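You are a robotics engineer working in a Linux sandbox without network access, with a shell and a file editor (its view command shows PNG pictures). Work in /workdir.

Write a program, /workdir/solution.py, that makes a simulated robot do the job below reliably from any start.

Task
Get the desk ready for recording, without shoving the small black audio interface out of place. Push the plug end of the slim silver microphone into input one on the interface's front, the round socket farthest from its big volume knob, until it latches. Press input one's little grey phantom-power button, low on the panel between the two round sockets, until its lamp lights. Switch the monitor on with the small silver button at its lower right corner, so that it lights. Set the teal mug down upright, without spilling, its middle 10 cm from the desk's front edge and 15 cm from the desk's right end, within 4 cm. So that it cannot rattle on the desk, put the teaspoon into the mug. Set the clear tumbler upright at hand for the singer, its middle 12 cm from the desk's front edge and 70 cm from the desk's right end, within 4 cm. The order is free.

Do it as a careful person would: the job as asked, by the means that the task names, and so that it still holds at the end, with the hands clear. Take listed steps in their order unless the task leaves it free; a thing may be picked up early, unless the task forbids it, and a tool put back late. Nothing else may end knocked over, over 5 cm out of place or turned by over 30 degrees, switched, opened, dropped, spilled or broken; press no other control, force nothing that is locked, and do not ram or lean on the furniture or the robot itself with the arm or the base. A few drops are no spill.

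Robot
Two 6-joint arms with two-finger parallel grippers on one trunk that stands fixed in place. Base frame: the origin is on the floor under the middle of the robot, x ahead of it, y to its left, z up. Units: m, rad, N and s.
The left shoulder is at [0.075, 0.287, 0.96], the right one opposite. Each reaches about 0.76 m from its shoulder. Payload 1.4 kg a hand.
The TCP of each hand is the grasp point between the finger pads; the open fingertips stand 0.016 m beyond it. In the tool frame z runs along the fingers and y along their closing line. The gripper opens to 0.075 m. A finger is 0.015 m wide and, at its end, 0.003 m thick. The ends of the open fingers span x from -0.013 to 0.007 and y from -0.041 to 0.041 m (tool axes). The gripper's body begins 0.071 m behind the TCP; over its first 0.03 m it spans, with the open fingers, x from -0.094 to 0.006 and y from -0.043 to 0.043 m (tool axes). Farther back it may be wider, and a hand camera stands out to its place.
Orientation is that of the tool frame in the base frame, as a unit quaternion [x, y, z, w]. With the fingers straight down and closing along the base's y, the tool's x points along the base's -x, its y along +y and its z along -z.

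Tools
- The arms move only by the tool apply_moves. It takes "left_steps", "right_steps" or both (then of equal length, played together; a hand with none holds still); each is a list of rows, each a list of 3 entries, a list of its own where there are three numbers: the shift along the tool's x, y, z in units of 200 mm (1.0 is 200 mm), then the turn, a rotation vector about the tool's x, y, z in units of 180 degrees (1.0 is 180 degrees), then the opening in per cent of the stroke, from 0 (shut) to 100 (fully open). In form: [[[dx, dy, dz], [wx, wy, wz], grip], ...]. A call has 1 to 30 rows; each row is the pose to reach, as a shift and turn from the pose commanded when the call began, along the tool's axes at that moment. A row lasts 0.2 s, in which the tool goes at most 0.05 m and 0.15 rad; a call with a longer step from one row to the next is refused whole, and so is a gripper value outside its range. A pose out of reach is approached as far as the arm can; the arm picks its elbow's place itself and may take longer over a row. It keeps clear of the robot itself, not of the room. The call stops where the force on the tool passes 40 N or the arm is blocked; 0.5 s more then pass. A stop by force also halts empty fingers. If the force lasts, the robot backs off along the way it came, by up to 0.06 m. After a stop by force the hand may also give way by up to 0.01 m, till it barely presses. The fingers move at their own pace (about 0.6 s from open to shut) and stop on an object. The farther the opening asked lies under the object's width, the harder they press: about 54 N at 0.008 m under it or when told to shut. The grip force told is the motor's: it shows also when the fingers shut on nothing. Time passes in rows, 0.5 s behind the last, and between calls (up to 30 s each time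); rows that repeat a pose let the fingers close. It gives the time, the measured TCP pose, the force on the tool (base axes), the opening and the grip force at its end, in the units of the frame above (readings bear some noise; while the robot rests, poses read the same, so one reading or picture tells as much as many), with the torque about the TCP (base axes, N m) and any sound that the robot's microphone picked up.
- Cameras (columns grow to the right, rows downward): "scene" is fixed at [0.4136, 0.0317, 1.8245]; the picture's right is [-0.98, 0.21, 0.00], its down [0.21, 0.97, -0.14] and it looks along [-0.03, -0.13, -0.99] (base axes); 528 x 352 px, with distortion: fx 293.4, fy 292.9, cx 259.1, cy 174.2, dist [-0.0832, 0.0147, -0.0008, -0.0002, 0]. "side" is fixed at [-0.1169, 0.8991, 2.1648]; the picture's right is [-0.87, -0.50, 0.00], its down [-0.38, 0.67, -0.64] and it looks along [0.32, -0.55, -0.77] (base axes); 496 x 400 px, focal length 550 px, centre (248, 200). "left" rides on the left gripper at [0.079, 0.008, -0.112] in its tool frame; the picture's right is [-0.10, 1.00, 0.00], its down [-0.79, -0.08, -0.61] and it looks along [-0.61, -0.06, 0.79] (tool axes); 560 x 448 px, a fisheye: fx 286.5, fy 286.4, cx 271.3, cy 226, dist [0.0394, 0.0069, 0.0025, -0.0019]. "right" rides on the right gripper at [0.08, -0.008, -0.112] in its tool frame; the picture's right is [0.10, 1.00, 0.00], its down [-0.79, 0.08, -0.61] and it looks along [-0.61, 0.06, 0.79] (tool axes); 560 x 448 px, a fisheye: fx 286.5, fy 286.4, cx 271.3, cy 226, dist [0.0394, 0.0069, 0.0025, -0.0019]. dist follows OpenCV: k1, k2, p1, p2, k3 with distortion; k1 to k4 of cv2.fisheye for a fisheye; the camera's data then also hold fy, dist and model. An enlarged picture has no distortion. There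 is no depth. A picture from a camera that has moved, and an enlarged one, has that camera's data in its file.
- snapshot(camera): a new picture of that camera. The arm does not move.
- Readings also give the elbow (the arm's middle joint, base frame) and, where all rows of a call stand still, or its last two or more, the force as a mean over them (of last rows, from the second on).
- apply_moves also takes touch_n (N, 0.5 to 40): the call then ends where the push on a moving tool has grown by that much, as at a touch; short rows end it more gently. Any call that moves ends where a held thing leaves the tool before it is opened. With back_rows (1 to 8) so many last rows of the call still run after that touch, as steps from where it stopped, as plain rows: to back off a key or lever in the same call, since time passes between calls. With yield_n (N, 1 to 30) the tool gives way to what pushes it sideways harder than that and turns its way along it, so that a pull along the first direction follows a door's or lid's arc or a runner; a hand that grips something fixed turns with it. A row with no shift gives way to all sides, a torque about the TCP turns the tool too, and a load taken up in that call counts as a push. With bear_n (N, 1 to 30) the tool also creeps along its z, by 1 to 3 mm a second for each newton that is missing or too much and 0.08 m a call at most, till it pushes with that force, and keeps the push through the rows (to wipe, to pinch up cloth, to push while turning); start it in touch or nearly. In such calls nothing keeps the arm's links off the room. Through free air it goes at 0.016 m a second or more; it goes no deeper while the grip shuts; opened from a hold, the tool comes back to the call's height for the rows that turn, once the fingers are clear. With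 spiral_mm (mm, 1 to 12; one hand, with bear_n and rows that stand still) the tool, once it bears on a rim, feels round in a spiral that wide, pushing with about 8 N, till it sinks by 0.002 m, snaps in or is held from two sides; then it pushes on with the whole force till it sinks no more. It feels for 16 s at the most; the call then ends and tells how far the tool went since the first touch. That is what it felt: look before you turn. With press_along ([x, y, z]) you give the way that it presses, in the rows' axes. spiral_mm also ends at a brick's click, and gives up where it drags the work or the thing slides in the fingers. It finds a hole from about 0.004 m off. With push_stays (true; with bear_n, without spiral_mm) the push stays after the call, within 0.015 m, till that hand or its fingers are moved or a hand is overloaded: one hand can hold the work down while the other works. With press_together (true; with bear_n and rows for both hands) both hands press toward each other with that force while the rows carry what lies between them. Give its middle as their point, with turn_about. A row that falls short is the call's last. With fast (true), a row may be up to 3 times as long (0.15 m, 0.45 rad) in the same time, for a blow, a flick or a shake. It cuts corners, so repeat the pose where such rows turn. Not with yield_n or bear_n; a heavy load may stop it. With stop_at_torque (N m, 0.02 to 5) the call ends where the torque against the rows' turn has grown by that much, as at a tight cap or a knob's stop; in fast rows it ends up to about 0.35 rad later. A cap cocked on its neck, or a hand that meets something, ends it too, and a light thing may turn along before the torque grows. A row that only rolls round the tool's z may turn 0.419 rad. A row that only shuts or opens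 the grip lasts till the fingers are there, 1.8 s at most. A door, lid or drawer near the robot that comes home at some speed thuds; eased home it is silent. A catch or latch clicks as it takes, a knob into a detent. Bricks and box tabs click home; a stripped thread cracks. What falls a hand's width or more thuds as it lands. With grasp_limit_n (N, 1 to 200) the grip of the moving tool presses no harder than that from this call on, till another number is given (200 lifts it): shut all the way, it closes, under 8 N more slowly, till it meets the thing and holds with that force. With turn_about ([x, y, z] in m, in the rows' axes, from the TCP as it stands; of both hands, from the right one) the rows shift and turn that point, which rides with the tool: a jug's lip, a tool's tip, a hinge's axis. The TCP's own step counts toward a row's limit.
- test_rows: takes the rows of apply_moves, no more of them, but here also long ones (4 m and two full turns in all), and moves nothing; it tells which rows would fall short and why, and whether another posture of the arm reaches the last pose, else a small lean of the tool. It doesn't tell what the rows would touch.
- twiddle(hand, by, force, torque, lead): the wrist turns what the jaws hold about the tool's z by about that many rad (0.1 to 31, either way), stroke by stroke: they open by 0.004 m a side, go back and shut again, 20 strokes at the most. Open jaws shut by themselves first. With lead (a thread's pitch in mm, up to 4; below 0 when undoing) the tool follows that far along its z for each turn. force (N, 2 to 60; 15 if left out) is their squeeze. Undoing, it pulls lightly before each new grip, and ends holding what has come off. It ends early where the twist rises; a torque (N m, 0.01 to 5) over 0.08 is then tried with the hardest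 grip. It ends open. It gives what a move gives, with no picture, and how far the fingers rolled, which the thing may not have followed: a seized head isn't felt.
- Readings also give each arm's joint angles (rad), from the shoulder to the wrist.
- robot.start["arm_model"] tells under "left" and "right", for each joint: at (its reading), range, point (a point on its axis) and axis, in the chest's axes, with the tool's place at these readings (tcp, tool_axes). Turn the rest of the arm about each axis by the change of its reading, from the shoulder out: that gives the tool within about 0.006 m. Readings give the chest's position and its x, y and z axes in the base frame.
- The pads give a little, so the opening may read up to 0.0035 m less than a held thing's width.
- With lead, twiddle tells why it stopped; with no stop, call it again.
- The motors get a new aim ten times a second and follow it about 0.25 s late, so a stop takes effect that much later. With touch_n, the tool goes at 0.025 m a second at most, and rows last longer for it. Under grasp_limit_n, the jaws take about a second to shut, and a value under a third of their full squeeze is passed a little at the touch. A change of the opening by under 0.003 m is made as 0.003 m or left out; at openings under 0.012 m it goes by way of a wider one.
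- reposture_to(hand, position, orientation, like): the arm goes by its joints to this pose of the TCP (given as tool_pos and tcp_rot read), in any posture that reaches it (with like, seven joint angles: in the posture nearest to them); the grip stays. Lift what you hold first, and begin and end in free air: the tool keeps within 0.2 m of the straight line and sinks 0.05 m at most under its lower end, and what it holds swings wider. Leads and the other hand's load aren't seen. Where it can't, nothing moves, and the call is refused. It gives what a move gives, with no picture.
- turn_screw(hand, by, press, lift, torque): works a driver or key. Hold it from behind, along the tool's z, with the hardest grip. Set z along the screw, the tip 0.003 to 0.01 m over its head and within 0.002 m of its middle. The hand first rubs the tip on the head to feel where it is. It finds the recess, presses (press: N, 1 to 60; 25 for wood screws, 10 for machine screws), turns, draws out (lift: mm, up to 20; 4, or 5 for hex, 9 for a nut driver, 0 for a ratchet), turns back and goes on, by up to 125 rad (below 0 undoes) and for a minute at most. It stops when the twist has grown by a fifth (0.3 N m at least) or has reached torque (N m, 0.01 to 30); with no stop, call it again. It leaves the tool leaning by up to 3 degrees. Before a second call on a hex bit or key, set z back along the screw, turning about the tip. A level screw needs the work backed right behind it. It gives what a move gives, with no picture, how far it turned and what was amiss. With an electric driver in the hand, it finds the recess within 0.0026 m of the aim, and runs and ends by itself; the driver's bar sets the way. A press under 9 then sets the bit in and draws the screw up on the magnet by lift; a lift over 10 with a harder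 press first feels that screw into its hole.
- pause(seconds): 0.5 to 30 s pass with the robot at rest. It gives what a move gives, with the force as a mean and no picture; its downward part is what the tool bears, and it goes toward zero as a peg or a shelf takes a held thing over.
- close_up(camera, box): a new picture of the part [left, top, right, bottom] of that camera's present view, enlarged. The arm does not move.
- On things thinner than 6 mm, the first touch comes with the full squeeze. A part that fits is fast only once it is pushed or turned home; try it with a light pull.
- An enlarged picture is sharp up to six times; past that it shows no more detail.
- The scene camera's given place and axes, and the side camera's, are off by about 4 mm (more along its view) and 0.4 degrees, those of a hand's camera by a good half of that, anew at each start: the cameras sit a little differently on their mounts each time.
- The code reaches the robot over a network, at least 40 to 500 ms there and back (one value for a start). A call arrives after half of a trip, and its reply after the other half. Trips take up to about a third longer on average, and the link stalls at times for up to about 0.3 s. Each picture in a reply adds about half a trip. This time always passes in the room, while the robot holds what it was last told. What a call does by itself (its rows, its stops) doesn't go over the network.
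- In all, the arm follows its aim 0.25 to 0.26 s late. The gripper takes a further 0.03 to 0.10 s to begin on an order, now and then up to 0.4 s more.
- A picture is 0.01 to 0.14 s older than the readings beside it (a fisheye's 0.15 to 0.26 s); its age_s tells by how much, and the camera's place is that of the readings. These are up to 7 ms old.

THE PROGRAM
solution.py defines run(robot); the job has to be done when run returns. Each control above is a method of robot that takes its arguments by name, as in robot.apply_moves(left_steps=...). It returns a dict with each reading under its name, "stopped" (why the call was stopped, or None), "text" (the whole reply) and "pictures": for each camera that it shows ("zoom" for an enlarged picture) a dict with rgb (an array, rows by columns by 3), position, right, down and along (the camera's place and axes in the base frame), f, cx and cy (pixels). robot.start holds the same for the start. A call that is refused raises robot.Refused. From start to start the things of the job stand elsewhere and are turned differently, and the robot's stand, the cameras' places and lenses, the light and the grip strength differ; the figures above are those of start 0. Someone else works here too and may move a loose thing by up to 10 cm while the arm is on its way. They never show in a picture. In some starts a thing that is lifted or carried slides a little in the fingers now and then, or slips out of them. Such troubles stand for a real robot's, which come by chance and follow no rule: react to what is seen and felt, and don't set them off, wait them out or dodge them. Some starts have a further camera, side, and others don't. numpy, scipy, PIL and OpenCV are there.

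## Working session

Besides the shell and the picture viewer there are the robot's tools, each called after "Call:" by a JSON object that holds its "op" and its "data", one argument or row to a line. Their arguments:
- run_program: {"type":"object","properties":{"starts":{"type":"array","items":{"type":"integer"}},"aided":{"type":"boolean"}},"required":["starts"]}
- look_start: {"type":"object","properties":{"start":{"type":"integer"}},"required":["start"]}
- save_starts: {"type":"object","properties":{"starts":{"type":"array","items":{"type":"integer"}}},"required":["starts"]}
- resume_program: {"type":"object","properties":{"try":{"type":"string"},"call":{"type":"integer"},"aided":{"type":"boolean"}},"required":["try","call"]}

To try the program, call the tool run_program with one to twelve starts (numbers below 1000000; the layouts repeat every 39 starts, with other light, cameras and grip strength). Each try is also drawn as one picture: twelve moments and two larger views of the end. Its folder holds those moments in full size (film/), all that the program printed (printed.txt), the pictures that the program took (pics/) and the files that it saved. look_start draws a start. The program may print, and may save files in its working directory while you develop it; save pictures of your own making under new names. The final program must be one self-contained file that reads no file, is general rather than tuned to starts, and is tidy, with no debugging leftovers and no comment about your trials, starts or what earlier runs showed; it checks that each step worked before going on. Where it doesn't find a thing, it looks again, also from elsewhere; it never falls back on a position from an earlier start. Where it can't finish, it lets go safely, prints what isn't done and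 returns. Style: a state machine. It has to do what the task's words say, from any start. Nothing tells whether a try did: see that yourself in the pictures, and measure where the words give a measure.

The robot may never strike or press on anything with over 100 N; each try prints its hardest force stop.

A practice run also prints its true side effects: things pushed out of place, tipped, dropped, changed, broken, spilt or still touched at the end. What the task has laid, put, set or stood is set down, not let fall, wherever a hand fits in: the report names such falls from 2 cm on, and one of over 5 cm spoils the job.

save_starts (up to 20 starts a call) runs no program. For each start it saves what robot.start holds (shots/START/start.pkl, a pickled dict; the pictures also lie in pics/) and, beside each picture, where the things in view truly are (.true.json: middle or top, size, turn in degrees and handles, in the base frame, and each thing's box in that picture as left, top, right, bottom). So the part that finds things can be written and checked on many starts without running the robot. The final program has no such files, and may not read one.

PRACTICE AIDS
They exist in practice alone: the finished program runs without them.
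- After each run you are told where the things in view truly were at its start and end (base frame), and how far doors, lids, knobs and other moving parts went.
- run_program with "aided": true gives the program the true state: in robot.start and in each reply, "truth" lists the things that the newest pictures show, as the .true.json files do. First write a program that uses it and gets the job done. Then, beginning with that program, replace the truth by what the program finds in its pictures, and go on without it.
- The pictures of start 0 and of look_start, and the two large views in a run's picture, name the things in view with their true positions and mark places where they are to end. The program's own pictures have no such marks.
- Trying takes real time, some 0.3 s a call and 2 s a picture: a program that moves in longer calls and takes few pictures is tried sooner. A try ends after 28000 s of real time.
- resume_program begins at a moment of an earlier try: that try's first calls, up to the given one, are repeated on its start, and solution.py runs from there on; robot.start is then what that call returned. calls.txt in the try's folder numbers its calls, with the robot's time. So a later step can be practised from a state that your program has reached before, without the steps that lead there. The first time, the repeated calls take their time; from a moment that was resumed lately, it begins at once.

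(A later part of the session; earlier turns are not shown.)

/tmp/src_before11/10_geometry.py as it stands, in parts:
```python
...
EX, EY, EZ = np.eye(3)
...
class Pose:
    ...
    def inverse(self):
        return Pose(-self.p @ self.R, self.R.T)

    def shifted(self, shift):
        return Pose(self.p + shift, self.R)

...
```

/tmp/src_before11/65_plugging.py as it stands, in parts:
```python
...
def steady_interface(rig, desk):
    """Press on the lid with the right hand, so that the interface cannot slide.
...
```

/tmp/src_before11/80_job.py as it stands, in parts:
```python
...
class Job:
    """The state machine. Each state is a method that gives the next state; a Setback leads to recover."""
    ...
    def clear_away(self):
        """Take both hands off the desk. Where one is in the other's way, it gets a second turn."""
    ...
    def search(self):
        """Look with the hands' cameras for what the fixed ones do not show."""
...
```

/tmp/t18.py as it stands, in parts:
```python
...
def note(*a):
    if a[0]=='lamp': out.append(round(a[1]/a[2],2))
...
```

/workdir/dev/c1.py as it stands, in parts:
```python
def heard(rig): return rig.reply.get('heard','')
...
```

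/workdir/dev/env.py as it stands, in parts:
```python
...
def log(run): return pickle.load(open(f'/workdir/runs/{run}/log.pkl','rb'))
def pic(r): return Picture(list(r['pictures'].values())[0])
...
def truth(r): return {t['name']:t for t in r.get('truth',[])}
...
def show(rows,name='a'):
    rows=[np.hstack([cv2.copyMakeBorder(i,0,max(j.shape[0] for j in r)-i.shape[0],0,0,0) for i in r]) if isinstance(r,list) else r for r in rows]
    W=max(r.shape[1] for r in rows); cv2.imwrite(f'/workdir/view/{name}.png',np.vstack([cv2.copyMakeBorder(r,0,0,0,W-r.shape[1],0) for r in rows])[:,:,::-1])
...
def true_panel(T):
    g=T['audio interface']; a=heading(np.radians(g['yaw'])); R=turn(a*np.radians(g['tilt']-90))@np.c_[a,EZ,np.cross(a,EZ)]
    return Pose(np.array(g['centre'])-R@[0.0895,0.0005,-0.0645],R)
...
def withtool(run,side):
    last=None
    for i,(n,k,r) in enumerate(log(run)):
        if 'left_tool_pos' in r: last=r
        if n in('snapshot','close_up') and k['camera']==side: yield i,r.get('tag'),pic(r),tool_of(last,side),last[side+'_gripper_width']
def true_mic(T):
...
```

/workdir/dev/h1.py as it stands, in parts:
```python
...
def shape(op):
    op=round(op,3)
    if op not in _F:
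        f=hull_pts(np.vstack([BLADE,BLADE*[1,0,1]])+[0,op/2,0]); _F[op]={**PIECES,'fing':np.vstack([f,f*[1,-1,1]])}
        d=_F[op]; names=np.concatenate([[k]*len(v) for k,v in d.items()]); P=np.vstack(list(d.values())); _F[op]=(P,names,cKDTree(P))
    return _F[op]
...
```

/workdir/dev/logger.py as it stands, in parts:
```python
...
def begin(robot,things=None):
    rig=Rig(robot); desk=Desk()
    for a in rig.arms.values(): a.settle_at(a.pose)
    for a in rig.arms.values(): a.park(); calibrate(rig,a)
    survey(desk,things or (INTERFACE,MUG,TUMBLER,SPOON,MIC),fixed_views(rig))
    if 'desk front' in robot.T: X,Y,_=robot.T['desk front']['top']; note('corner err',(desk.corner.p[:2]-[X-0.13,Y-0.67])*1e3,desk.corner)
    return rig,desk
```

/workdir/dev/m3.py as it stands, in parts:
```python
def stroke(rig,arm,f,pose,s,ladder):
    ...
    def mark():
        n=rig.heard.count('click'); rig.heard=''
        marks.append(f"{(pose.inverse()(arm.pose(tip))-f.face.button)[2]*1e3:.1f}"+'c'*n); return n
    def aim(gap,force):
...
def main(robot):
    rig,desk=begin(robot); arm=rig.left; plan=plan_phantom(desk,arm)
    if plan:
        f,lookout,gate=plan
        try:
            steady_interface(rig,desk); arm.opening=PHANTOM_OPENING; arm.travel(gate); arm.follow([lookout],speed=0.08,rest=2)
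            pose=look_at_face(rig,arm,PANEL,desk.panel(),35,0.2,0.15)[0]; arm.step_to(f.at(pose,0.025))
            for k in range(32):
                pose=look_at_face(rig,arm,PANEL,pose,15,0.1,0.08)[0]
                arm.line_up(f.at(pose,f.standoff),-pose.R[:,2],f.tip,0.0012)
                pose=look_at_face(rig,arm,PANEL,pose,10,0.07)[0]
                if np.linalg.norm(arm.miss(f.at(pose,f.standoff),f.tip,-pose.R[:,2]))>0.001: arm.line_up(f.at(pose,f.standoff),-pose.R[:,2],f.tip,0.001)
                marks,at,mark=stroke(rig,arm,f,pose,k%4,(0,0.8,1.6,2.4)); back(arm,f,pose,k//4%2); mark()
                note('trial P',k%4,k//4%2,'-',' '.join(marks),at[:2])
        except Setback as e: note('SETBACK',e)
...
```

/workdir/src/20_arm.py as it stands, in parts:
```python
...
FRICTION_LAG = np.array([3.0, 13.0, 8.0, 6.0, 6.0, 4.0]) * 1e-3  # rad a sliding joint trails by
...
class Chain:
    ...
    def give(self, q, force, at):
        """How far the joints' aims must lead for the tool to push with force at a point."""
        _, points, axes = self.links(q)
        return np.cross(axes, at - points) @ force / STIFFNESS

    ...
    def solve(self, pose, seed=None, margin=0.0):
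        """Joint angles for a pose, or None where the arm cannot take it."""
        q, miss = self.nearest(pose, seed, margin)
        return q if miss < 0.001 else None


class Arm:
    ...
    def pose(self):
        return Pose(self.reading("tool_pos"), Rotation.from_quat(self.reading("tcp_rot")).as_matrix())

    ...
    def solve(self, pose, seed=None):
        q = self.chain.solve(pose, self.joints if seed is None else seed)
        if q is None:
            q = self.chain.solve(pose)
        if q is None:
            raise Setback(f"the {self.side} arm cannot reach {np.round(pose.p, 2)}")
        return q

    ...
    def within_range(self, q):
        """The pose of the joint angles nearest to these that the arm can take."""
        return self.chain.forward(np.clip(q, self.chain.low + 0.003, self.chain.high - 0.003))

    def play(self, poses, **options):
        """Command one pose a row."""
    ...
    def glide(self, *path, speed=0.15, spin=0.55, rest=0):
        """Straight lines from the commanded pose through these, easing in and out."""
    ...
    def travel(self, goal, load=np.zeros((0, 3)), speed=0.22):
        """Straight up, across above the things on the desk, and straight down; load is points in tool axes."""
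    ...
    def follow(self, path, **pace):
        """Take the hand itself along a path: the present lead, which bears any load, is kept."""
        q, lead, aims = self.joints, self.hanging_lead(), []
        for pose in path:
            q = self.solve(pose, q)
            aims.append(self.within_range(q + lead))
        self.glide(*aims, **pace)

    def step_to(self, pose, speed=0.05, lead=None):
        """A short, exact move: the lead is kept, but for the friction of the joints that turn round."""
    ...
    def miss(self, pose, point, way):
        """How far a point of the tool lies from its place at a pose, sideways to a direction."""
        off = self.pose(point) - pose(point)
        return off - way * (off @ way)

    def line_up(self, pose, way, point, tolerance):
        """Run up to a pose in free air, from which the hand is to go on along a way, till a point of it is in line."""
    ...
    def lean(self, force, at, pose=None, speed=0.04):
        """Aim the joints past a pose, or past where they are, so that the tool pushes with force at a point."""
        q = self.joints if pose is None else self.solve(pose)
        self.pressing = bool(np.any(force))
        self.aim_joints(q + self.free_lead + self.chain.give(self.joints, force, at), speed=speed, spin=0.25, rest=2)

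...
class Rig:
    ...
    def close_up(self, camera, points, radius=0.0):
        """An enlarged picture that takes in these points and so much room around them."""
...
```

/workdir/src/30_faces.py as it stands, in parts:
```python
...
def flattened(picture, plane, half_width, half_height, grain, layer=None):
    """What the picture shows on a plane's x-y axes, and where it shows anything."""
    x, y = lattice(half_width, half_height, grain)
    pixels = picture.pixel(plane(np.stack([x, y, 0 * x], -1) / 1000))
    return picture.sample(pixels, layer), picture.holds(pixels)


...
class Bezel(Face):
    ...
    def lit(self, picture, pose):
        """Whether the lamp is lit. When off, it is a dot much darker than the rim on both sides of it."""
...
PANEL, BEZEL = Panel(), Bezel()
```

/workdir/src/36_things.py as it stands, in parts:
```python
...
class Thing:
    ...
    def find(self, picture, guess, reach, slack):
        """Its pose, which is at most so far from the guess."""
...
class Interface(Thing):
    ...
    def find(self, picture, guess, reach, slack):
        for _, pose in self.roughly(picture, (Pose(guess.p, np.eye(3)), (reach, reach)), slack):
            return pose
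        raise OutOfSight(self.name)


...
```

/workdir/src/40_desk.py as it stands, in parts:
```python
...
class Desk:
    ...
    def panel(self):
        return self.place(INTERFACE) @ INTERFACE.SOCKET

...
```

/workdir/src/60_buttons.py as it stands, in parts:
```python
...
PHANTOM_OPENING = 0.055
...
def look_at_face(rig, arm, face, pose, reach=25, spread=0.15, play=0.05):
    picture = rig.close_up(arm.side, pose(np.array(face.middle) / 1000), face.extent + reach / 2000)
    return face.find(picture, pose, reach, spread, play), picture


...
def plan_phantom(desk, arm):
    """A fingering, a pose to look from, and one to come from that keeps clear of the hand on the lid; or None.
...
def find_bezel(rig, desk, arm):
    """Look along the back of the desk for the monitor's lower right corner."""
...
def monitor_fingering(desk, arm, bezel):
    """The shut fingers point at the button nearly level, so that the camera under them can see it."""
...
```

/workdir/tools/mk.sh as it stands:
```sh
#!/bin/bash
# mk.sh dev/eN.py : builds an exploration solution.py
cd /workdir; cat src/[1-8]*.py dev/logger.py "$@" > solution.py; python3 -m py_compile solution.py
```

```bash
cd /workdir; cat > /tmp/t40.py <<'E'
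import re,glob,collections,sys
R=collections.defaultdict(list)
for d in sorted(glob.glob(f'/workdir/runs/{sys.argv[1]}_*')):
    for l in open(d+'/notes.txt'):
        m=re.search(r'trial (\w) (\d) (\d) (\S+) (.*) \[(.*)\]',l)
        if m: R[m[1],m[2]].append((d.split('start')[1],m[3],m[4],m[5],m[6]))
for k,v in sorted(R.items()):
    c=collections.Counter((t[3].count('c'),t[2]) for t in v); print(k,len(v),sorted(c.items()),'clicks on way out',[(t[0],t[1]) for t in v if t[3].endswith('c')])
    if len(sys.argv)>2:
        for t in v:
            if t[3].count('c')!=1 or t[2]=='MISS': print('     ',*t)
E
python3 /tmp/t40.py 053 v; grep -a -v "line\|trial\|click\|lamp" runs/053_start26/notes.txt | cut -c1-170 | tail -22;  grep -a -v "line\|trial\|click\|lamp" runs/053_start17/notes.txt | cut -c1-170 | tail -12
```

```text
('M', '0') 40 [((1, 'MISS'), 5), ((1, 'ok'), 28), ((2, 'MISS'), 4), ((2, 'ok'), 2), ((3, 'MISS'), 1)] clicks on way out []
      1 0 MISS -0.8c -1.1 -1.2 43.0 -0.038 0.263
      1 0 MISS -0.7 -1.7c -1.9 -2.0 43.4 -0.867 0.41 
      1 1 ok -1.1 -1.4 -1.9 -2.4cc -2.6 -2.8 43.2 -0.7 2.3
      1 0 MISS -0.8 -1.2 -2.0cc -2.3 -2.5 43.0 -0.4 2.3
      1 1 MISS -1.1 -1.2 -1.5 -1.9c -2.0 -2.5c 43.6 -1.22  1.415
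      1 0 MISS -1.1 -1.4 -1.6 -2.6c -2.8 -3.0 43.9 -1.  2.4
      17 0 MISS -0.8c -1.2 -1.7 44.6 -0.857 0.758
      6 1 MISS -0.1 -1.2 -1.3 -1.6c -2.6cc -2.6 42.8 -1.1 3.6
      6 0 MISS -0.8 -1.3 -1.5 -1.8c -2.5 -2.5 44.7 -1.7 2. 
      6 1 MISS -0.9 -1.7 -1.8 -2.2 -3.2cc -3.3 -3.4 43.8 -1.3 5.6
      6 0 MISS -1.0 -1.5 -2.0c -2.2 -2.3c 43.7 -1.  2.4
      6 0 ok -0.7 -1.4 -2.2cc -2.6 -2.6 43.6 -0.4 1.7
('M', '1') 40 [((0, 'MISS'), 3), ((0, 'ok'), 1), ((1, 'MISS'), 8), ((1, 'ok'), 25), ((2, 'MISS'), 3)] clicks on way out [('1', '0'), ('6', '0')]
      1 0 MISS -2.3 42.5c -1.141 0.883
      1 1 MISS -2.4 43.9 -0.9 2.4
      1 0 MISS -2.2cc 43.5 -0.937 0.653
      1 1 MISS -2.6c 42.5 -0.527 1.119
      17 0 MISS -1.9c 43.9 -0.729 0.6 
      17 0 MISS -1.8cc 43.1 -0.848 0.867
      26 0 MISS -4.4 43.7 -1.1 6.8
      26 0 MISS -1.8c 44.2 -0.054 0.554
      26 0 MISS -1.4c 44.2 0.291 0.86 
      3 0 MISS -1.8c 43.5 -0.5 1.8
      3 0 MISS -1.6c 44.0 -0.458 1.264
      6 0 MISS -2.3c 44.3 -0.309 0.411
      6 1 MISS -2.7 43.4 -1.  3.1
      6 0 ok -1.9 44.4 -0.2 2.4
      6 0 MISS -2.1c 43.6c -1.085 0.42 
('M', '2') 40 [((0, 'MISS'), 5), ((0, 'ok'), 1), ((1, 'MISS'), 7), ((1, 'ok'), 12), ((2, 'MISS'), 7), ((2, 'ok'), 4), ((3, 'MISS'), 2), ((3, 'ok'), 1), ((4, 'MISS'), 1)] clicks on way out []
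      1 0 MISS 0.7 -3.4 42.5 -1.9 7.2
      1 1 MISS 1.8 -3.2 42.3 -2.2 8. 
      1 1 MISS 1.1 -2.5c 42.5 -2.4 5.4
      1 0 MISS 1.2 -2.7 43.8 -1.3 6.5
      1 1 MISS 0.9 -2.9 42.4 -2.1 7.2
      1 1 ok 1.3 -2.8cc 41.9 -2.3 5.4
      17 0 MISS 1.5 -2.2c 44.6 -2. 6.
      17 1 MISS 1.1 -1.6c 42.9 -0.9 2. 
      17 0 ok 1.3 -1.5cc 43.6 -0.5 4.6
      17 1 MISS 0.9 -2.1cc 43.5 -1.1 4.4
      17 0 ok 1.8 -1.8cc 44.2 -0.4 3.2
      17 1 MISS 1.0 -1.7cc 42.6 -0.3 3.4
      17 1 MISS 0.5 -2.0c 43.4 -0.7 3.6
      26 0 MISS 1.0 -1.6cc 43.1 -0.3 2.2
      26 1 MISS 0.4 -2.3c 42.3 -0.4 4.4
      26 0 MISS 0.7 -1.8ccc 44.1 -0.4 3.7
      26 1 MISS 0.9 -1.8cc 43.2 -0.5 2.6
      26 0 MISS 1.0 -1.4cccc 43.4 -0.1 4.3
      26 1 MISS 1.0 -1.7cc 43.2 -0.5 3.6
      3 0 MISS 1.2 -1.8cc 43.4 -0.5 6.5
      3 1 ok 0.8 -1.5ccc 43.5 -0.6 3. 
      3 1 MISS 0.6 -1.3cc 43.4 -0.546 0.888
      3 1 MISS 1.4 -1.4ccc 43.8 -0.3 5.6
      6 0 MISS -0.3 -2.9c 42.0 -0.9 3. 
      6 1 MISS -0.3 -3.1c 43.4 -1.4 5.6
      6 1 MISS 0.2 -2.0 42.7 -1.6 6.2
      6 0 ok -0.1 -3.2cc 43.4 -0.5 6.6
      6 1 ok 1.3 -2.7 43.4 -1.1 7.1
('M', '3') 40 [((0, 'MISS'), 1), ((0, 'ok'), 2), ((1, 'MISS'), 10), ((1, 'ok'), 25), ((2, 'MISS'), 1), ((2, 'ok'), 1)] clicks on way out [('26', '0'), ('6', '0'), ('6', '0')]
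      1 1 ok 1.2 -2.8 42.4 -0.8 5.5
      1 0 MISS -0.0 -2.5c 43.3 -2.  2.8
      1 0 MISS 1.3 -2.8c 42.8 -1.3 3.6
      1 0 ok 1.5 -3.0 43.4 -1.7 5.3
      17 0 MISS 1.2 -1.3c 43.4 -1.005 0.719
      17 1 MISS 0.8 -1.7c 42.7 -0.6 1.9
      26 0 ok 1.3 -1.0c 43.8c -0.473 1.229
      26 0 MISS 1.0 -1.2c 44.2 -0.975 0.426
      3 0 MISS 2.0 -1.7c 43.5 -1.3 1.6
      3 1 MISS 0.8 -1.8c 42.6 -0.8 1.9
      3 0 MISS 1.0 -1.7c 43.4 -1.06  1.269
      6 0 MISS 0.6 -2.6c 42.8c -0.9 2. 
      6 1 MISS 1.5 -2.7c 44.0 -2.8 4.5
      6 0 MISS 1.9 -2.1 45.2 -1.3 6.8
      6 0 MISS 0.6 -3.1c 42.4 -0.5 2.7
('P', '0') 41 [((1, '-'), 25), ((2, '-'), 12), ((3, '-'), 4)] clicks on way out []
      1 0 - -0.1 -1.1cc -2.0 -2.7 28.2 -0.417 0.572
      1 1 - 0.2 -1.1cc -1.7 -2.2 27.7 -0.435 0.317
      1 0 - -0.2 -1.0cc -1.8 -2.2 28.0 -0.662 0.371
      1 0 - -0.2cc -1.2c -1.6 28.6 -0.788 -1.169
      17 0 - -0.3 -1.6cc -2.1 -2.4 28.5 -0.55  0.831
      17 0 - -0.8cc -1.4 -1.9 27.9 -0.194 0.288
      17 1 - -0.6 -1.7cc -2.2 -2.4 28.2 -0.414 0.874
      17 1 - -0.6cc -1.3 -1.6 29.0 -0.885 -0.348
      3 1 - 0.4 -0.8cc -1.3 -1.6 28.3 -1.151 -0.386
      3 1 - -0.0cc -0.7 -1.6 28.0  0.056 -0.878
      5 1 - -1.2c -1.9c -2.3 27.4 -0.369 1.195
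      6 0 - 0.5cc -0.6c -1.2 29.9 -1.193 -1.003
      6 1 - -0.3cc -1.1 -1.4 27.4 0.144 0.123
      6 1 - 0.1 -1.3cc -1.6 -1.7 29.4 -1.4 1.9
      6 0 - -0.3ccc -0.7 -1.3 28.8 -0.044 0.096
      6 1 - -0.8cc -1.5c -1.9 28.0 -0.113 -0.692
('P', '1') 41 [((1, '-'), 32), ((2, '-'), 8), ((3, '-'), 1)] clicks on way out []
      1 0 - -2.3cc 27.4 -0.679 0.536
      17 1 - -2.0cc 28.8 -0.124 0.503
      17 1 - -2.6cc 28.1 -0.816 1.184
      3 0 - -1.8cc 28.5 -0.662 0.506
      3 0 - -2.3cc 27.2 -1.255 -0.521
      5 1 - -3.4ccc 28.1  0.005 -1.04 
      6 0 - -2.1cc 28.4 -1.087 -0.893
      6 1 - -1.7cc 28.6 -0.394 0.338
      6 1 - -1.5cc 28.9 -1.032 -0.137
('P', '2') 41 [((1, '-'), 16), ((2, '-'), 23), ((3, '-'), 1), ((4, '-'), 1)] clicks on way out []
      1 0 - 1.7 -3.0cc 27.3 -3.3 1.4
      1 1 - 1.1 -2.8cc 28.6 -0.9 1.6
      1 1 - 0.8 -3.3cc 28.4 -1.1 2. 
      17 0 - 0.6 -2.6cc 28.2 -2.2 1. 
      17 0 - 1.3 -2.4cc 28.6 -1.8 2.8
      17 1 - 0.6 -3.4cc 28.2 -1.3 2.1
      17 0 - 0.9 -3.0cc 29.0 -2.  2.7
      26 0 - 1.2 -7.6cccc 17.5 -7.  2.8
      3 1 - 0.6 -3.5cc 28.4 -0.2 4.6
      3 0 - 1.0 -2.0cc 27.1 0.1 3.4
      3 1 - 0.7 -2.1cc 28.3 -1.4 2.4
      3 0 - 0.8 -2.4cc 27.1 -0.7 2.9
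      5 0 - 1.4 -3.1cc 27.2 -0.937 0.812
      5 1 - 0.9 -2.4cc 28.3 -0.7 1.9
      5 1 - 0.2 -2.7cc 27.4 -0.1 3.5
      5 0 - 2.5 -2.8cc 27.4 -3.1 0.9
      5 1 - 1.6 -2.2cc 28.6 0.5 2.5
      5 0 - 1.4 -2.9cc 28.4 -2. 2.
      6 0 - 1.4 -6.0ccc 28.0 -4.4 1. 
      6 1 - 1.5 -2.4cc 29.0 -1.6 2.6
      6 0 - 0.7 -2.7cc 28.5 -1.6 2.3
      6 1 - 0.5 -2.4cc 28.6 -1.1 3.2
      6 0 - 0.3 -2.5cc 28.0 -1.2 3.1
      6 0 - 0.8 -2.3cc 28.5 -1.4 2.8
      6 1 - 1.1 -1.7cc 28.8 -1.5 1.9
('P', '3') 40 [((1, '-'), 36), ((2, '-'), 4)] clicks on way out []
      1 0 - 1.1 -2.4cc 28.2 -1.4 1.8
      1 1 - 1.0 -2.7cc 28.6 -1.8 0.8
      3 0 - 1.0 -1.9cc 28.3 -1.6 -0.4
      5 0 - 0.7 -2.6cc 28.0 -1.8 0.9
#7 t12 cal left 0 [0. 0. 0.]
#13 t22 cal right 0 [-0.001 -0.   0.002]
#18 t23 survey scene interface [ 0.608 -0.105  0.778]y6 err [2.5 2. ] 0
#18 t23 corner scene [ 0.306 -0.466  0.728]y0 err [1.3 4.3]
#19 t23 find the mug 0 0.692
#19 t23 survey scene mug [ 0.468 -0.377  0.823]y172 err [2.9 2.4] 3
#20 t23 find the tumbler 0 0.917
#20 t23 survey scene tumbler [0.553 0.356 0.82 ]y0 err [3.1 2.8] 0
#21 t23 find the teaspoon 0 0.875
#21 t23 survey scene teaspoon [ 0.364 -0.218  0.735]y-113 err [3.5 1.9] 0
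#22 t23 find the microphone 0 0.947
#22 t23 survey scene microphone [0.385 0.153 0.738]y-0 err [3.2 2.8] 0
#22 t23 corner err [1.3 4.3] [ 0.306 -0.466  0.728]y0
#22 t23 phantom 0 70 -14
#34 t54 touch [ 7.3 -0.3 9.1]
#34 t54 bear 3 68.4
#35 t56 bear 9 68.1
#36 t59 hold [-0.2 10.5 0.8] <box [0.6, -0.104, 0.763] y-85.0 t90>
#84 t149 SETBACK the left hand has run into something
#367 t711 end real 1.04e+03 cpu 16.4
#20 t20 survey scene tumbler [0.553 0.369 0.82 ]y-0 err [ 3. -0.3] 0
#21 t20 find the teaspoon 0 0.742
#21 t20 survey scene teaspoon [ 0.398 -0.191  0.735]y-68 err [-1.2 2.3] 0
#22 t20 find the microphone 0 0.994
#22 t20 survey scene microphone [0.384 0.151 0.738]y-0 err [1.6 1.3] 0
#22 t20 corner err [-1.2 4.4] [ 0.304 -0.466  0.728]y0
#22 t20 phantom 0 70 -14
#33 t46 touch [ 7.3 1.9 13.6]
#33 t46 bear 3 73.4
#34 t47 bear 9 73.5
#35 t50 hold [-3.8 12.8 3.8] <box [0.6, -0.104, 0.763] y-85.0 t90>
#812 t1344 end real 2.29e+03 cpu 28.8
```

```bash
cd /workdir && python3 - <<'E'
exec(open('/workdir/dev/env.py').read())
import re,collections
for run in ['053_start17','053_start26','053_start6','053_start1']:
    L=log(run); last=None; print(run)
    for i,(n,k,r) in enumerate(L):
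        T=truth(r)
        if 'audio interface' in T:
            t=T['audio interface']; c=np.array(t['centre'])
            if last is None or np.abs(c-last).max()>0.0035: print('  ',i,r.get('by',['']*4)[2:4],t['centre'],t['yaw'],t['tilt'],T.get('headphone plug',{}).get('centre')); last=c
R=collections.defaultdict(collections.Counter)
for d in sorted(glob.glob('/workdir/runs/053_*')):
    for l in open(d+'/notes.txt'):
        m=re.search(r'trial (\w) (\d) (\d) (\S+) (.*) \[(.*)\]',l)
        if m: R[m[1],m[2],m[3]][m[5].count('c'),m[4]]+=1
for k,v in sorted(R.items()): print(k,sorted(v.items()))
E
```

```text
053_start17
   0 ['', ''] [0.605, -0.107, 0.761] -84.0 81 [0.552, -0.208, 0.755]
   35 ['glide', 'aim_joints'] [0.6, -0.104, 0.763] -85.0 90 [0.548, -0.205, 0.757]
   54 ['run_up', 'line_up'] [0.6, -0.107, 0.751] -85.0 90 [0.551, -0.216, 0.742]
053_start26
   0 ['', ''] [0.605, -0.107, 0.761] -84.0 81 [0.552, -0.208, 0.755]
   36 ['glide', 'aim_joints'] [0.6, -0.104, 0.763] -85.0 90 [0.548, -0.205, 0.757]
   78 ['stroke', 'main'] [0.603, -0.102, 0.751] -87.0 90 [0.549, -0.21, 0.741]
   79 ['glide', 'step_to'] [0.582, -0.098, 0.751] -86.0 90 [0.529, -0.206, 0.741]
   81 ['glide', 'run_up'] [0.56, -0.096, 0.751] -86.0 90 [0.507, -0.204, 0.741]
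   84 ['run_up', 'line_up'] [0.564, -0.1, 0.751] -86.0 90 [0.512, -0.208, 0.741]
   85 ['glide', 'main'] [0.537, -0.073, 0.757] -95.0 85 [0.467, -0.172, 0.752]
   86 ['glide', 'travel'] [0.527, -0.069, 0.751] -97.0 90 [0.455, -0.166, 0.742]
053_start6
   0 ['', ''] [0.605, -0.057, 0.761] -84.0 81 [0.552, -0.158, 0.755]
   33 ['glide', 'aim_joints'] [0.6, -0.053, 0.763] -85.0 90 [0.548, -0.155, 0.757]
   63 ['glide', 'run_up'] [0.6, -0.055, 0.759] -84.0 90 [0.55, -0.162, 0.751]
   77 ['stroke', 'main'] [0.602, -0.054, 0.751] -87.0 90 [0.549, -0.161, 0.742]
053_start1
   0 ['', ''] [0.559, -0.111, 0.761] -79.0 82 [0.515, -0.217, 0.755]
   35 ['glide', 'aim_joints'] [0.554, -0.109, 0.763] -79.0 90 [0.511, -0.215, 0.757]
   60 ['run_up', 'line_up'] [0.554, -0.112, 0.751] -80.0 90 [0.513, -0.226, 0.742]
('M', '0', '0') [((1, 'MISS'), 5), ((1, 'ok'), 12), ((2, 'MISS'), 2), ((2, 'ok'), 1)]
('M', '0', '1') [((1, 'ok'), 16), ((2, 'MISS'), 2), ((2, 'ok'), 1), ((3, 'MISS'), 1)]
('M', '1', '0') [((0, 'MISS'), 1), ((0, 'ok'), 1), ((1, 'MISS'), 7), ((1, 'ok'), 8), ((2, 'MISS'), 3)]
('M', '1', '1') [((0, 'MISS'), 2), ((1, 'MISS'), 1), ((1, 'ok'), 17)]
('M', '2', '0') [((0, 'MISS'), 2), ((1, 'MISS'), 2), ((1, 'ok'), 9), ((2, 'MISS'), 2), ((2, 'ok'), 3), ((3, 'MISS'), 1), ((4, 'MISS'), 1)]
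('M', '2', '1') [((0, 'MISS'), 3), ((0, 'ok'), 1), ((1, 'MISS'), 5), ((1, 'ok'), 3), ((2, 'MISS'), 5), ((2, 'ok'), 1), ((3, 'MISS'), 1), ((3, 'ok'), 1)]
('M', '3', '0') [((0, 'MISS'), 1), ((0, 'ok'), 1), ((1, 'MISS'), 7), ((1, 'ok'), 9), ((2, 'MISS'), 1), ((2, 'ok'), 1)]
('M', '3', '1') [((0, 'ok'), 1), ((1, 'MISS'), 3), ((1, 'ok'), 16)]
('P', '0', '0') [((1, '-'), 14), ((2, '-'), 4), ((3, '-'), 3)]
('P', '0', '1') [((1, '-'), 11), ((2, '-'), 8), ((3, '-'), 1)]
('P', '1', '0') [((1, '-'), 17), ((2, '-'), 4)]
('P', '1', '1') [((1, '-'), 15), ((2, '-'), 4), ((3, '-'), 1)]
('P', '2', '0') [((1, '-'), 7), ((2, '-'), 12), ((3, '-'), 1), ((4, '-'), 1)]
('P', '2', '1') [((1, '-'), 9), ((2, '-'), 11)]
('P', '3', '0') [((1, '-'), 17), ((2, '-'), 3)]
('P', '3', '1') [((1, '-'), 19), ((2, '-'), 1)]
```

```bash
cd /workdir && cat > /tmp/t41.py <<'E'
exec(open('/workdir/dev/env.py').read())
rows=[]
for run in ['053_start3','053_start5','053_start1']:
    L=log(run); stack=[]; pose=None; T={}
    idx=[i for i,(n,k,r) in enumerate(L) if n=='close_up' and k['camera']=='left' and 'look_at_face' in r['by']][:65]
    for i in idx[2::2]:
        T.update(truth(L[i][2])); P=pic(L[i][2])
        try: pose=PANEL.find(P,pose or true_panel(T),25,0.15,0.15)
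        except Setback: continue
        f,seen=flattened(P,pose.shifted(pose.R@[0.04,0,0]),62,26,4); f=f.astype(np.float32); stack.append(f/f.mean()*80)
    S=np.array(stack); print(run,len(S))
    rows.append([np.clip(S.mean(0),0,255).astype(np.uint8),np.clip(S.std(0)*8,0,255).astype(np.uint8),np.clip((S.max(0)-S.min(0))*2,0,255).astype(np.uint8)])
show(rows)
E
python3 /tmp/t41.py
```

```text
053_start3 32
053_start5 32
053_start1 32
```

View /workdir/view/a.png

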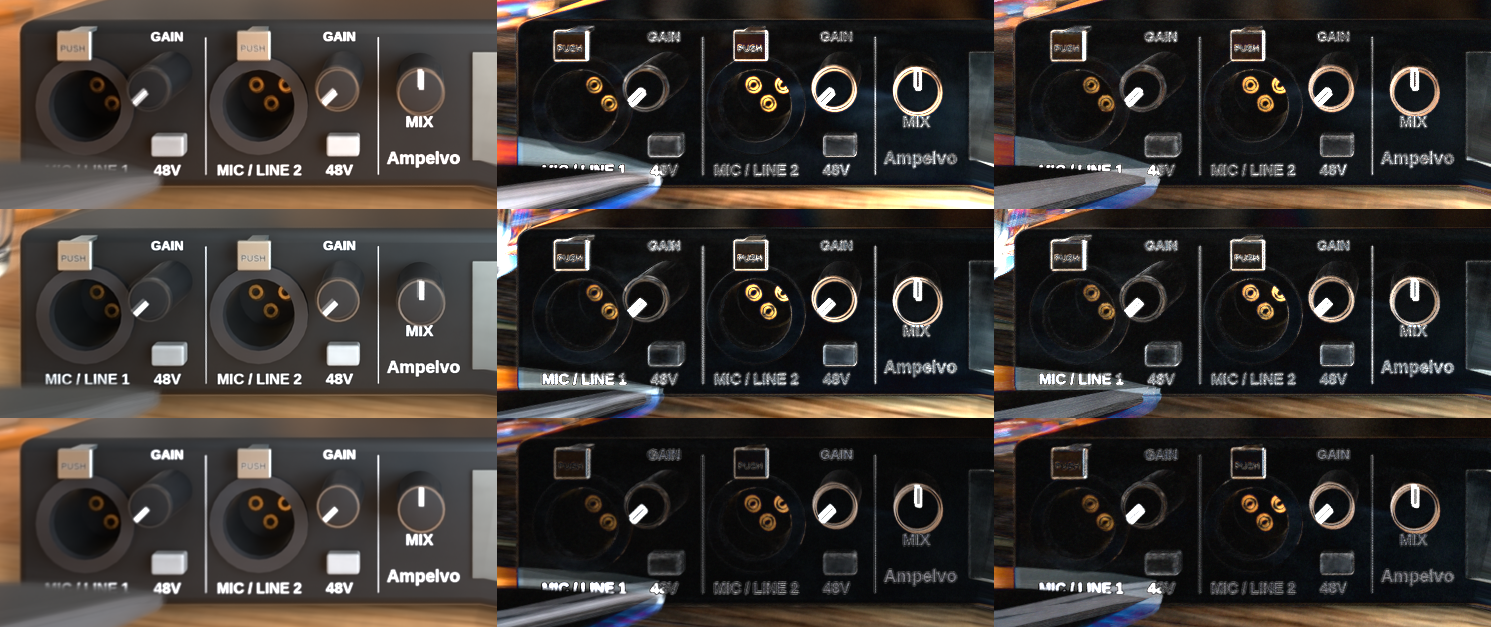

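```bash
cd /workdir && ls runs/053_start3/pics | wc -l; ls runs/053_start3/pics | sed 's/^[0-9]*_//' | sort | uniq -c; ls runs/053_start3/film | head -20; ls runs | grep -E "^03[89]|^040"
```

```text
228
      1 left.json
      1 left.png
      1 right.json
      1 right.png
      1 scene.json
      1 scene.png
      1 side.json
      1 side.png
    110 zoom.json
    110 zoom.png
00_0s.png
01_45s.png
02_98s.png
03_137s.png
04_215s.png
05_298s.png
06_460s.png
07_633s.png
08_779s.png
09_909s.png
10_1125s.png
11_1288s.png
038_start0
039_start0
040_start0
```

```bash
cd /workdir && python3 - <<'E'
import cv2,numpy as np
a=[cv2.imread(f'runs/053_start{s}/film.png') for s in (17,26)]; print(a[0].shape)
h=a[0].shape[0]
cv2.imwrite('view/a.png',np.vstack([i[int(h*0.55):] for i in a]))
E
tail -3 runs/053_start17/calls.txt | cut -c1-200; tail -3 runs/053_start26/calls.txt | cut -c1-200
```

```text
(1000, 1280, 3)
810 1342.0 s apply_moves
811 1342.1 s close_up
812 1343.5 s apply_moves
365 708.8 s apply_moves
366 709.1 s close_up
367 710.7 s apply_moves
```

View /workdir/view/a.png

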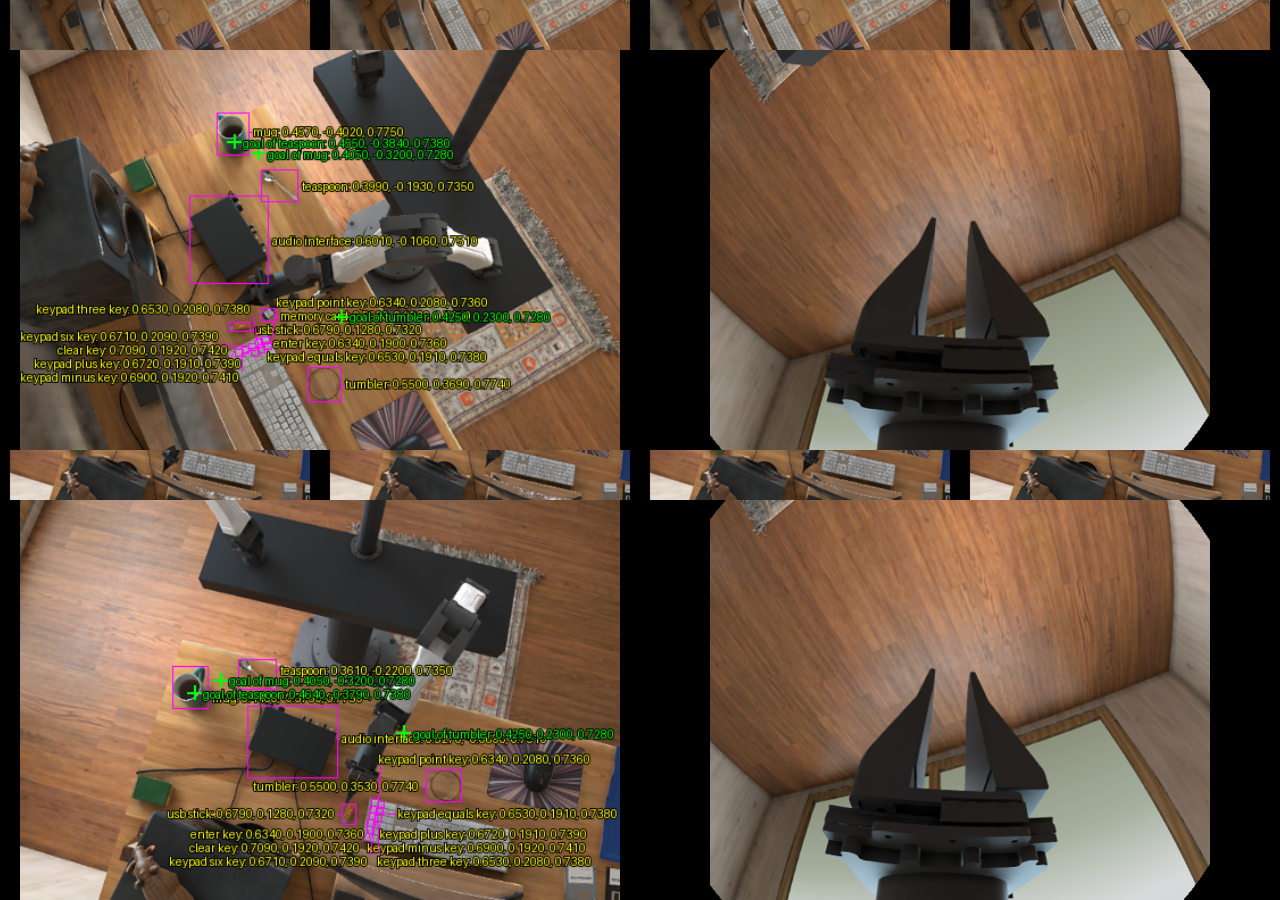

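```bash
cd /workdir
cat > dev/m4.py <<'E'
def stroke(rig,arm,f,pose,s):
    inward=-pose.R[:,2]; tip=f.tip; marks=[]
    def mark():
        n=rig.heard.count('click'); rig.heard=''
        marks.append(f"{(pose.inverse()(arm.pose(tip))-f.face.button)[2]*1e3:.1f}"+'c'*n); return n
    def aim(gap,force):
        q=arm.solve(f.at(pose,gap)); return arm.within_range(q+arm.free_lead+arm.chain.give(q,force*inward,f.at(pose,0)(tip)))
    rig.heard=''; arm.pressing=True
    if s<3:
        v=(0.006,0.010,0.016)[s]; c=(aim(0,1)(tip)-aim(0,0)(tip))@inward; free=f.standoff+0.001; total=free+3*c
        us=np.minimum(np.arange(1,int(total/v/0.2)+4)*v*0.2,total)
        arm.play([aim(f.standoff-min(u,free),max(u-free,0)/c) for u in us]); mark(); marks[-1]+=f' k{c*1e3:.1f}'.replace('c','')
    else:
        arm.lean(0*inward,arm.pose(tip),f.at(pose,0.001),speed=0.02); mark(); arm.pressing=True
        arm.play([aim(0.001-0.0022*u,3*u) for u in np.linspace(0,1,6)[1:]]+[aim(-0.0012,3)]*2); mark()
    at=(pose.inverse()(arm.pose(tip))-f.face.button)*1e3
    return marks,at,mark
def back(arm,f,pose,gap):
    goal=f.at(pose,gap)
    arm.pressing=False; q=arm.joints; target=arm.solve(goal,q); way=np.where(np.abs(target-q)>0.002,np.sign(target-q),np.sign(arm.way_in))
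    lead=arm.free_lead+(way-np.sign(arm.way_in))*FRICTION_LAG
    arm.play([arm.within_range(q+(target-q)*u+lead) for u in (0.5,0.85,1,1)]); arm.sliding=way
def main(robot):
    rig,desk=begin(robot); arm=rig.left; plan=plan_phantom(desk,arm)
    if plan:
        f,lookout,gate=plan
        try:
            steady_interface(rig,desk); arm.opening=PHANTOM_OPENING; arm.travel(gate); arm.follow([lookout],speed=0.08,rest=2)
            pose=look_at_face(rig,arm,PANEL,desk.panel(),35,0.2,0.15)[0]; arm.step_to(f.at(pose,0.025))
            pose=look_at_face(rig,arm,PANEL,pose,15,0.1,0.08)[0]
            for k in range(48):
                arm.line_up(f.at(pose,f.standoff),-pose.R[:,2],f.tip,0.0012)
                pose=look_at_face(rig,arm,PANEL,pose,15,0.1,0.08)[0]
                if np.linalg.norm(arm.miss(f.at(pose,f.standoff),f.tip,-pose.R[:,2]))>0.001: arm.line_up(f.at(pose,f.standoff),-pose.R[:,2],f.tip,0.001)
                marks,at,mark=stroke(rig,arm,f,pose,k%4); back(arm,f,pose,0.028); mark()
                note('trial P',k%4,1,'-',' '.join(marks),at[:2])
                if 20<=k<26 and 'side' in robot.start['pictures']:
                    for cam in('left','side'): note('wide',rig.close_up(cam,pose([[-0.02,-0.02,0],[0.2,0.02,0],[0.09,0.02,-0.1]]),0.01))
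        except Setback as e: note('SETBACK',e)
        try: arm.glide(gate,speed=0.08)
        except Setback: pass
        Job.clear_away(type('J',(),{'rig':rig})())
    arm.opening=0.0
    bezel=find_bezel(rig,desk,arm); f=monitor_fingering(desk,arm,bezel)
    arm.follow([f.at(bezel,0.065)],speed=0.12,rest=2)
    bezel,picture=look_at_face(rig,arm,BEZEL,bezel,35,0.2); lit=BEZEL.lit(picture,bezel); inward=-bezel.R[:,2]
    arm.step_to(f.at(bezel,0.04)); bezel=look_at_face(rig,arm,BEZEL,bezel,12,0.07)[0]; f.standoff=0.02
    for k in range(32):
        arm.line_up(f.at(bezel,0.02),inward,f.tip,0.0015)
        marks,at,mark=stroke(rig,arm,f,bezel,k%4); back(arm,f,bezel,0.035); mark()
        try: bezel,picture=look_at_face(rig,arm,BEZEL,bezel,12,0.07)
        except Setback: note('lost'); bezel,picture=look_at_face(rig,arm,BEZEL,bezel,30,0.2)
        now=BEZEL.lit(picture,bezel); note('trial M',k%4,1,'ok' if now!=lit else 'MISS',' '.join(marks),at[:2]); lit=now
    arm.glide(arm.aim.shifted(0.07*bezel.R[:,2]+0.03*EZ))
E
tools/mk.sh dev/m4.py
```

```text
(no output)
```

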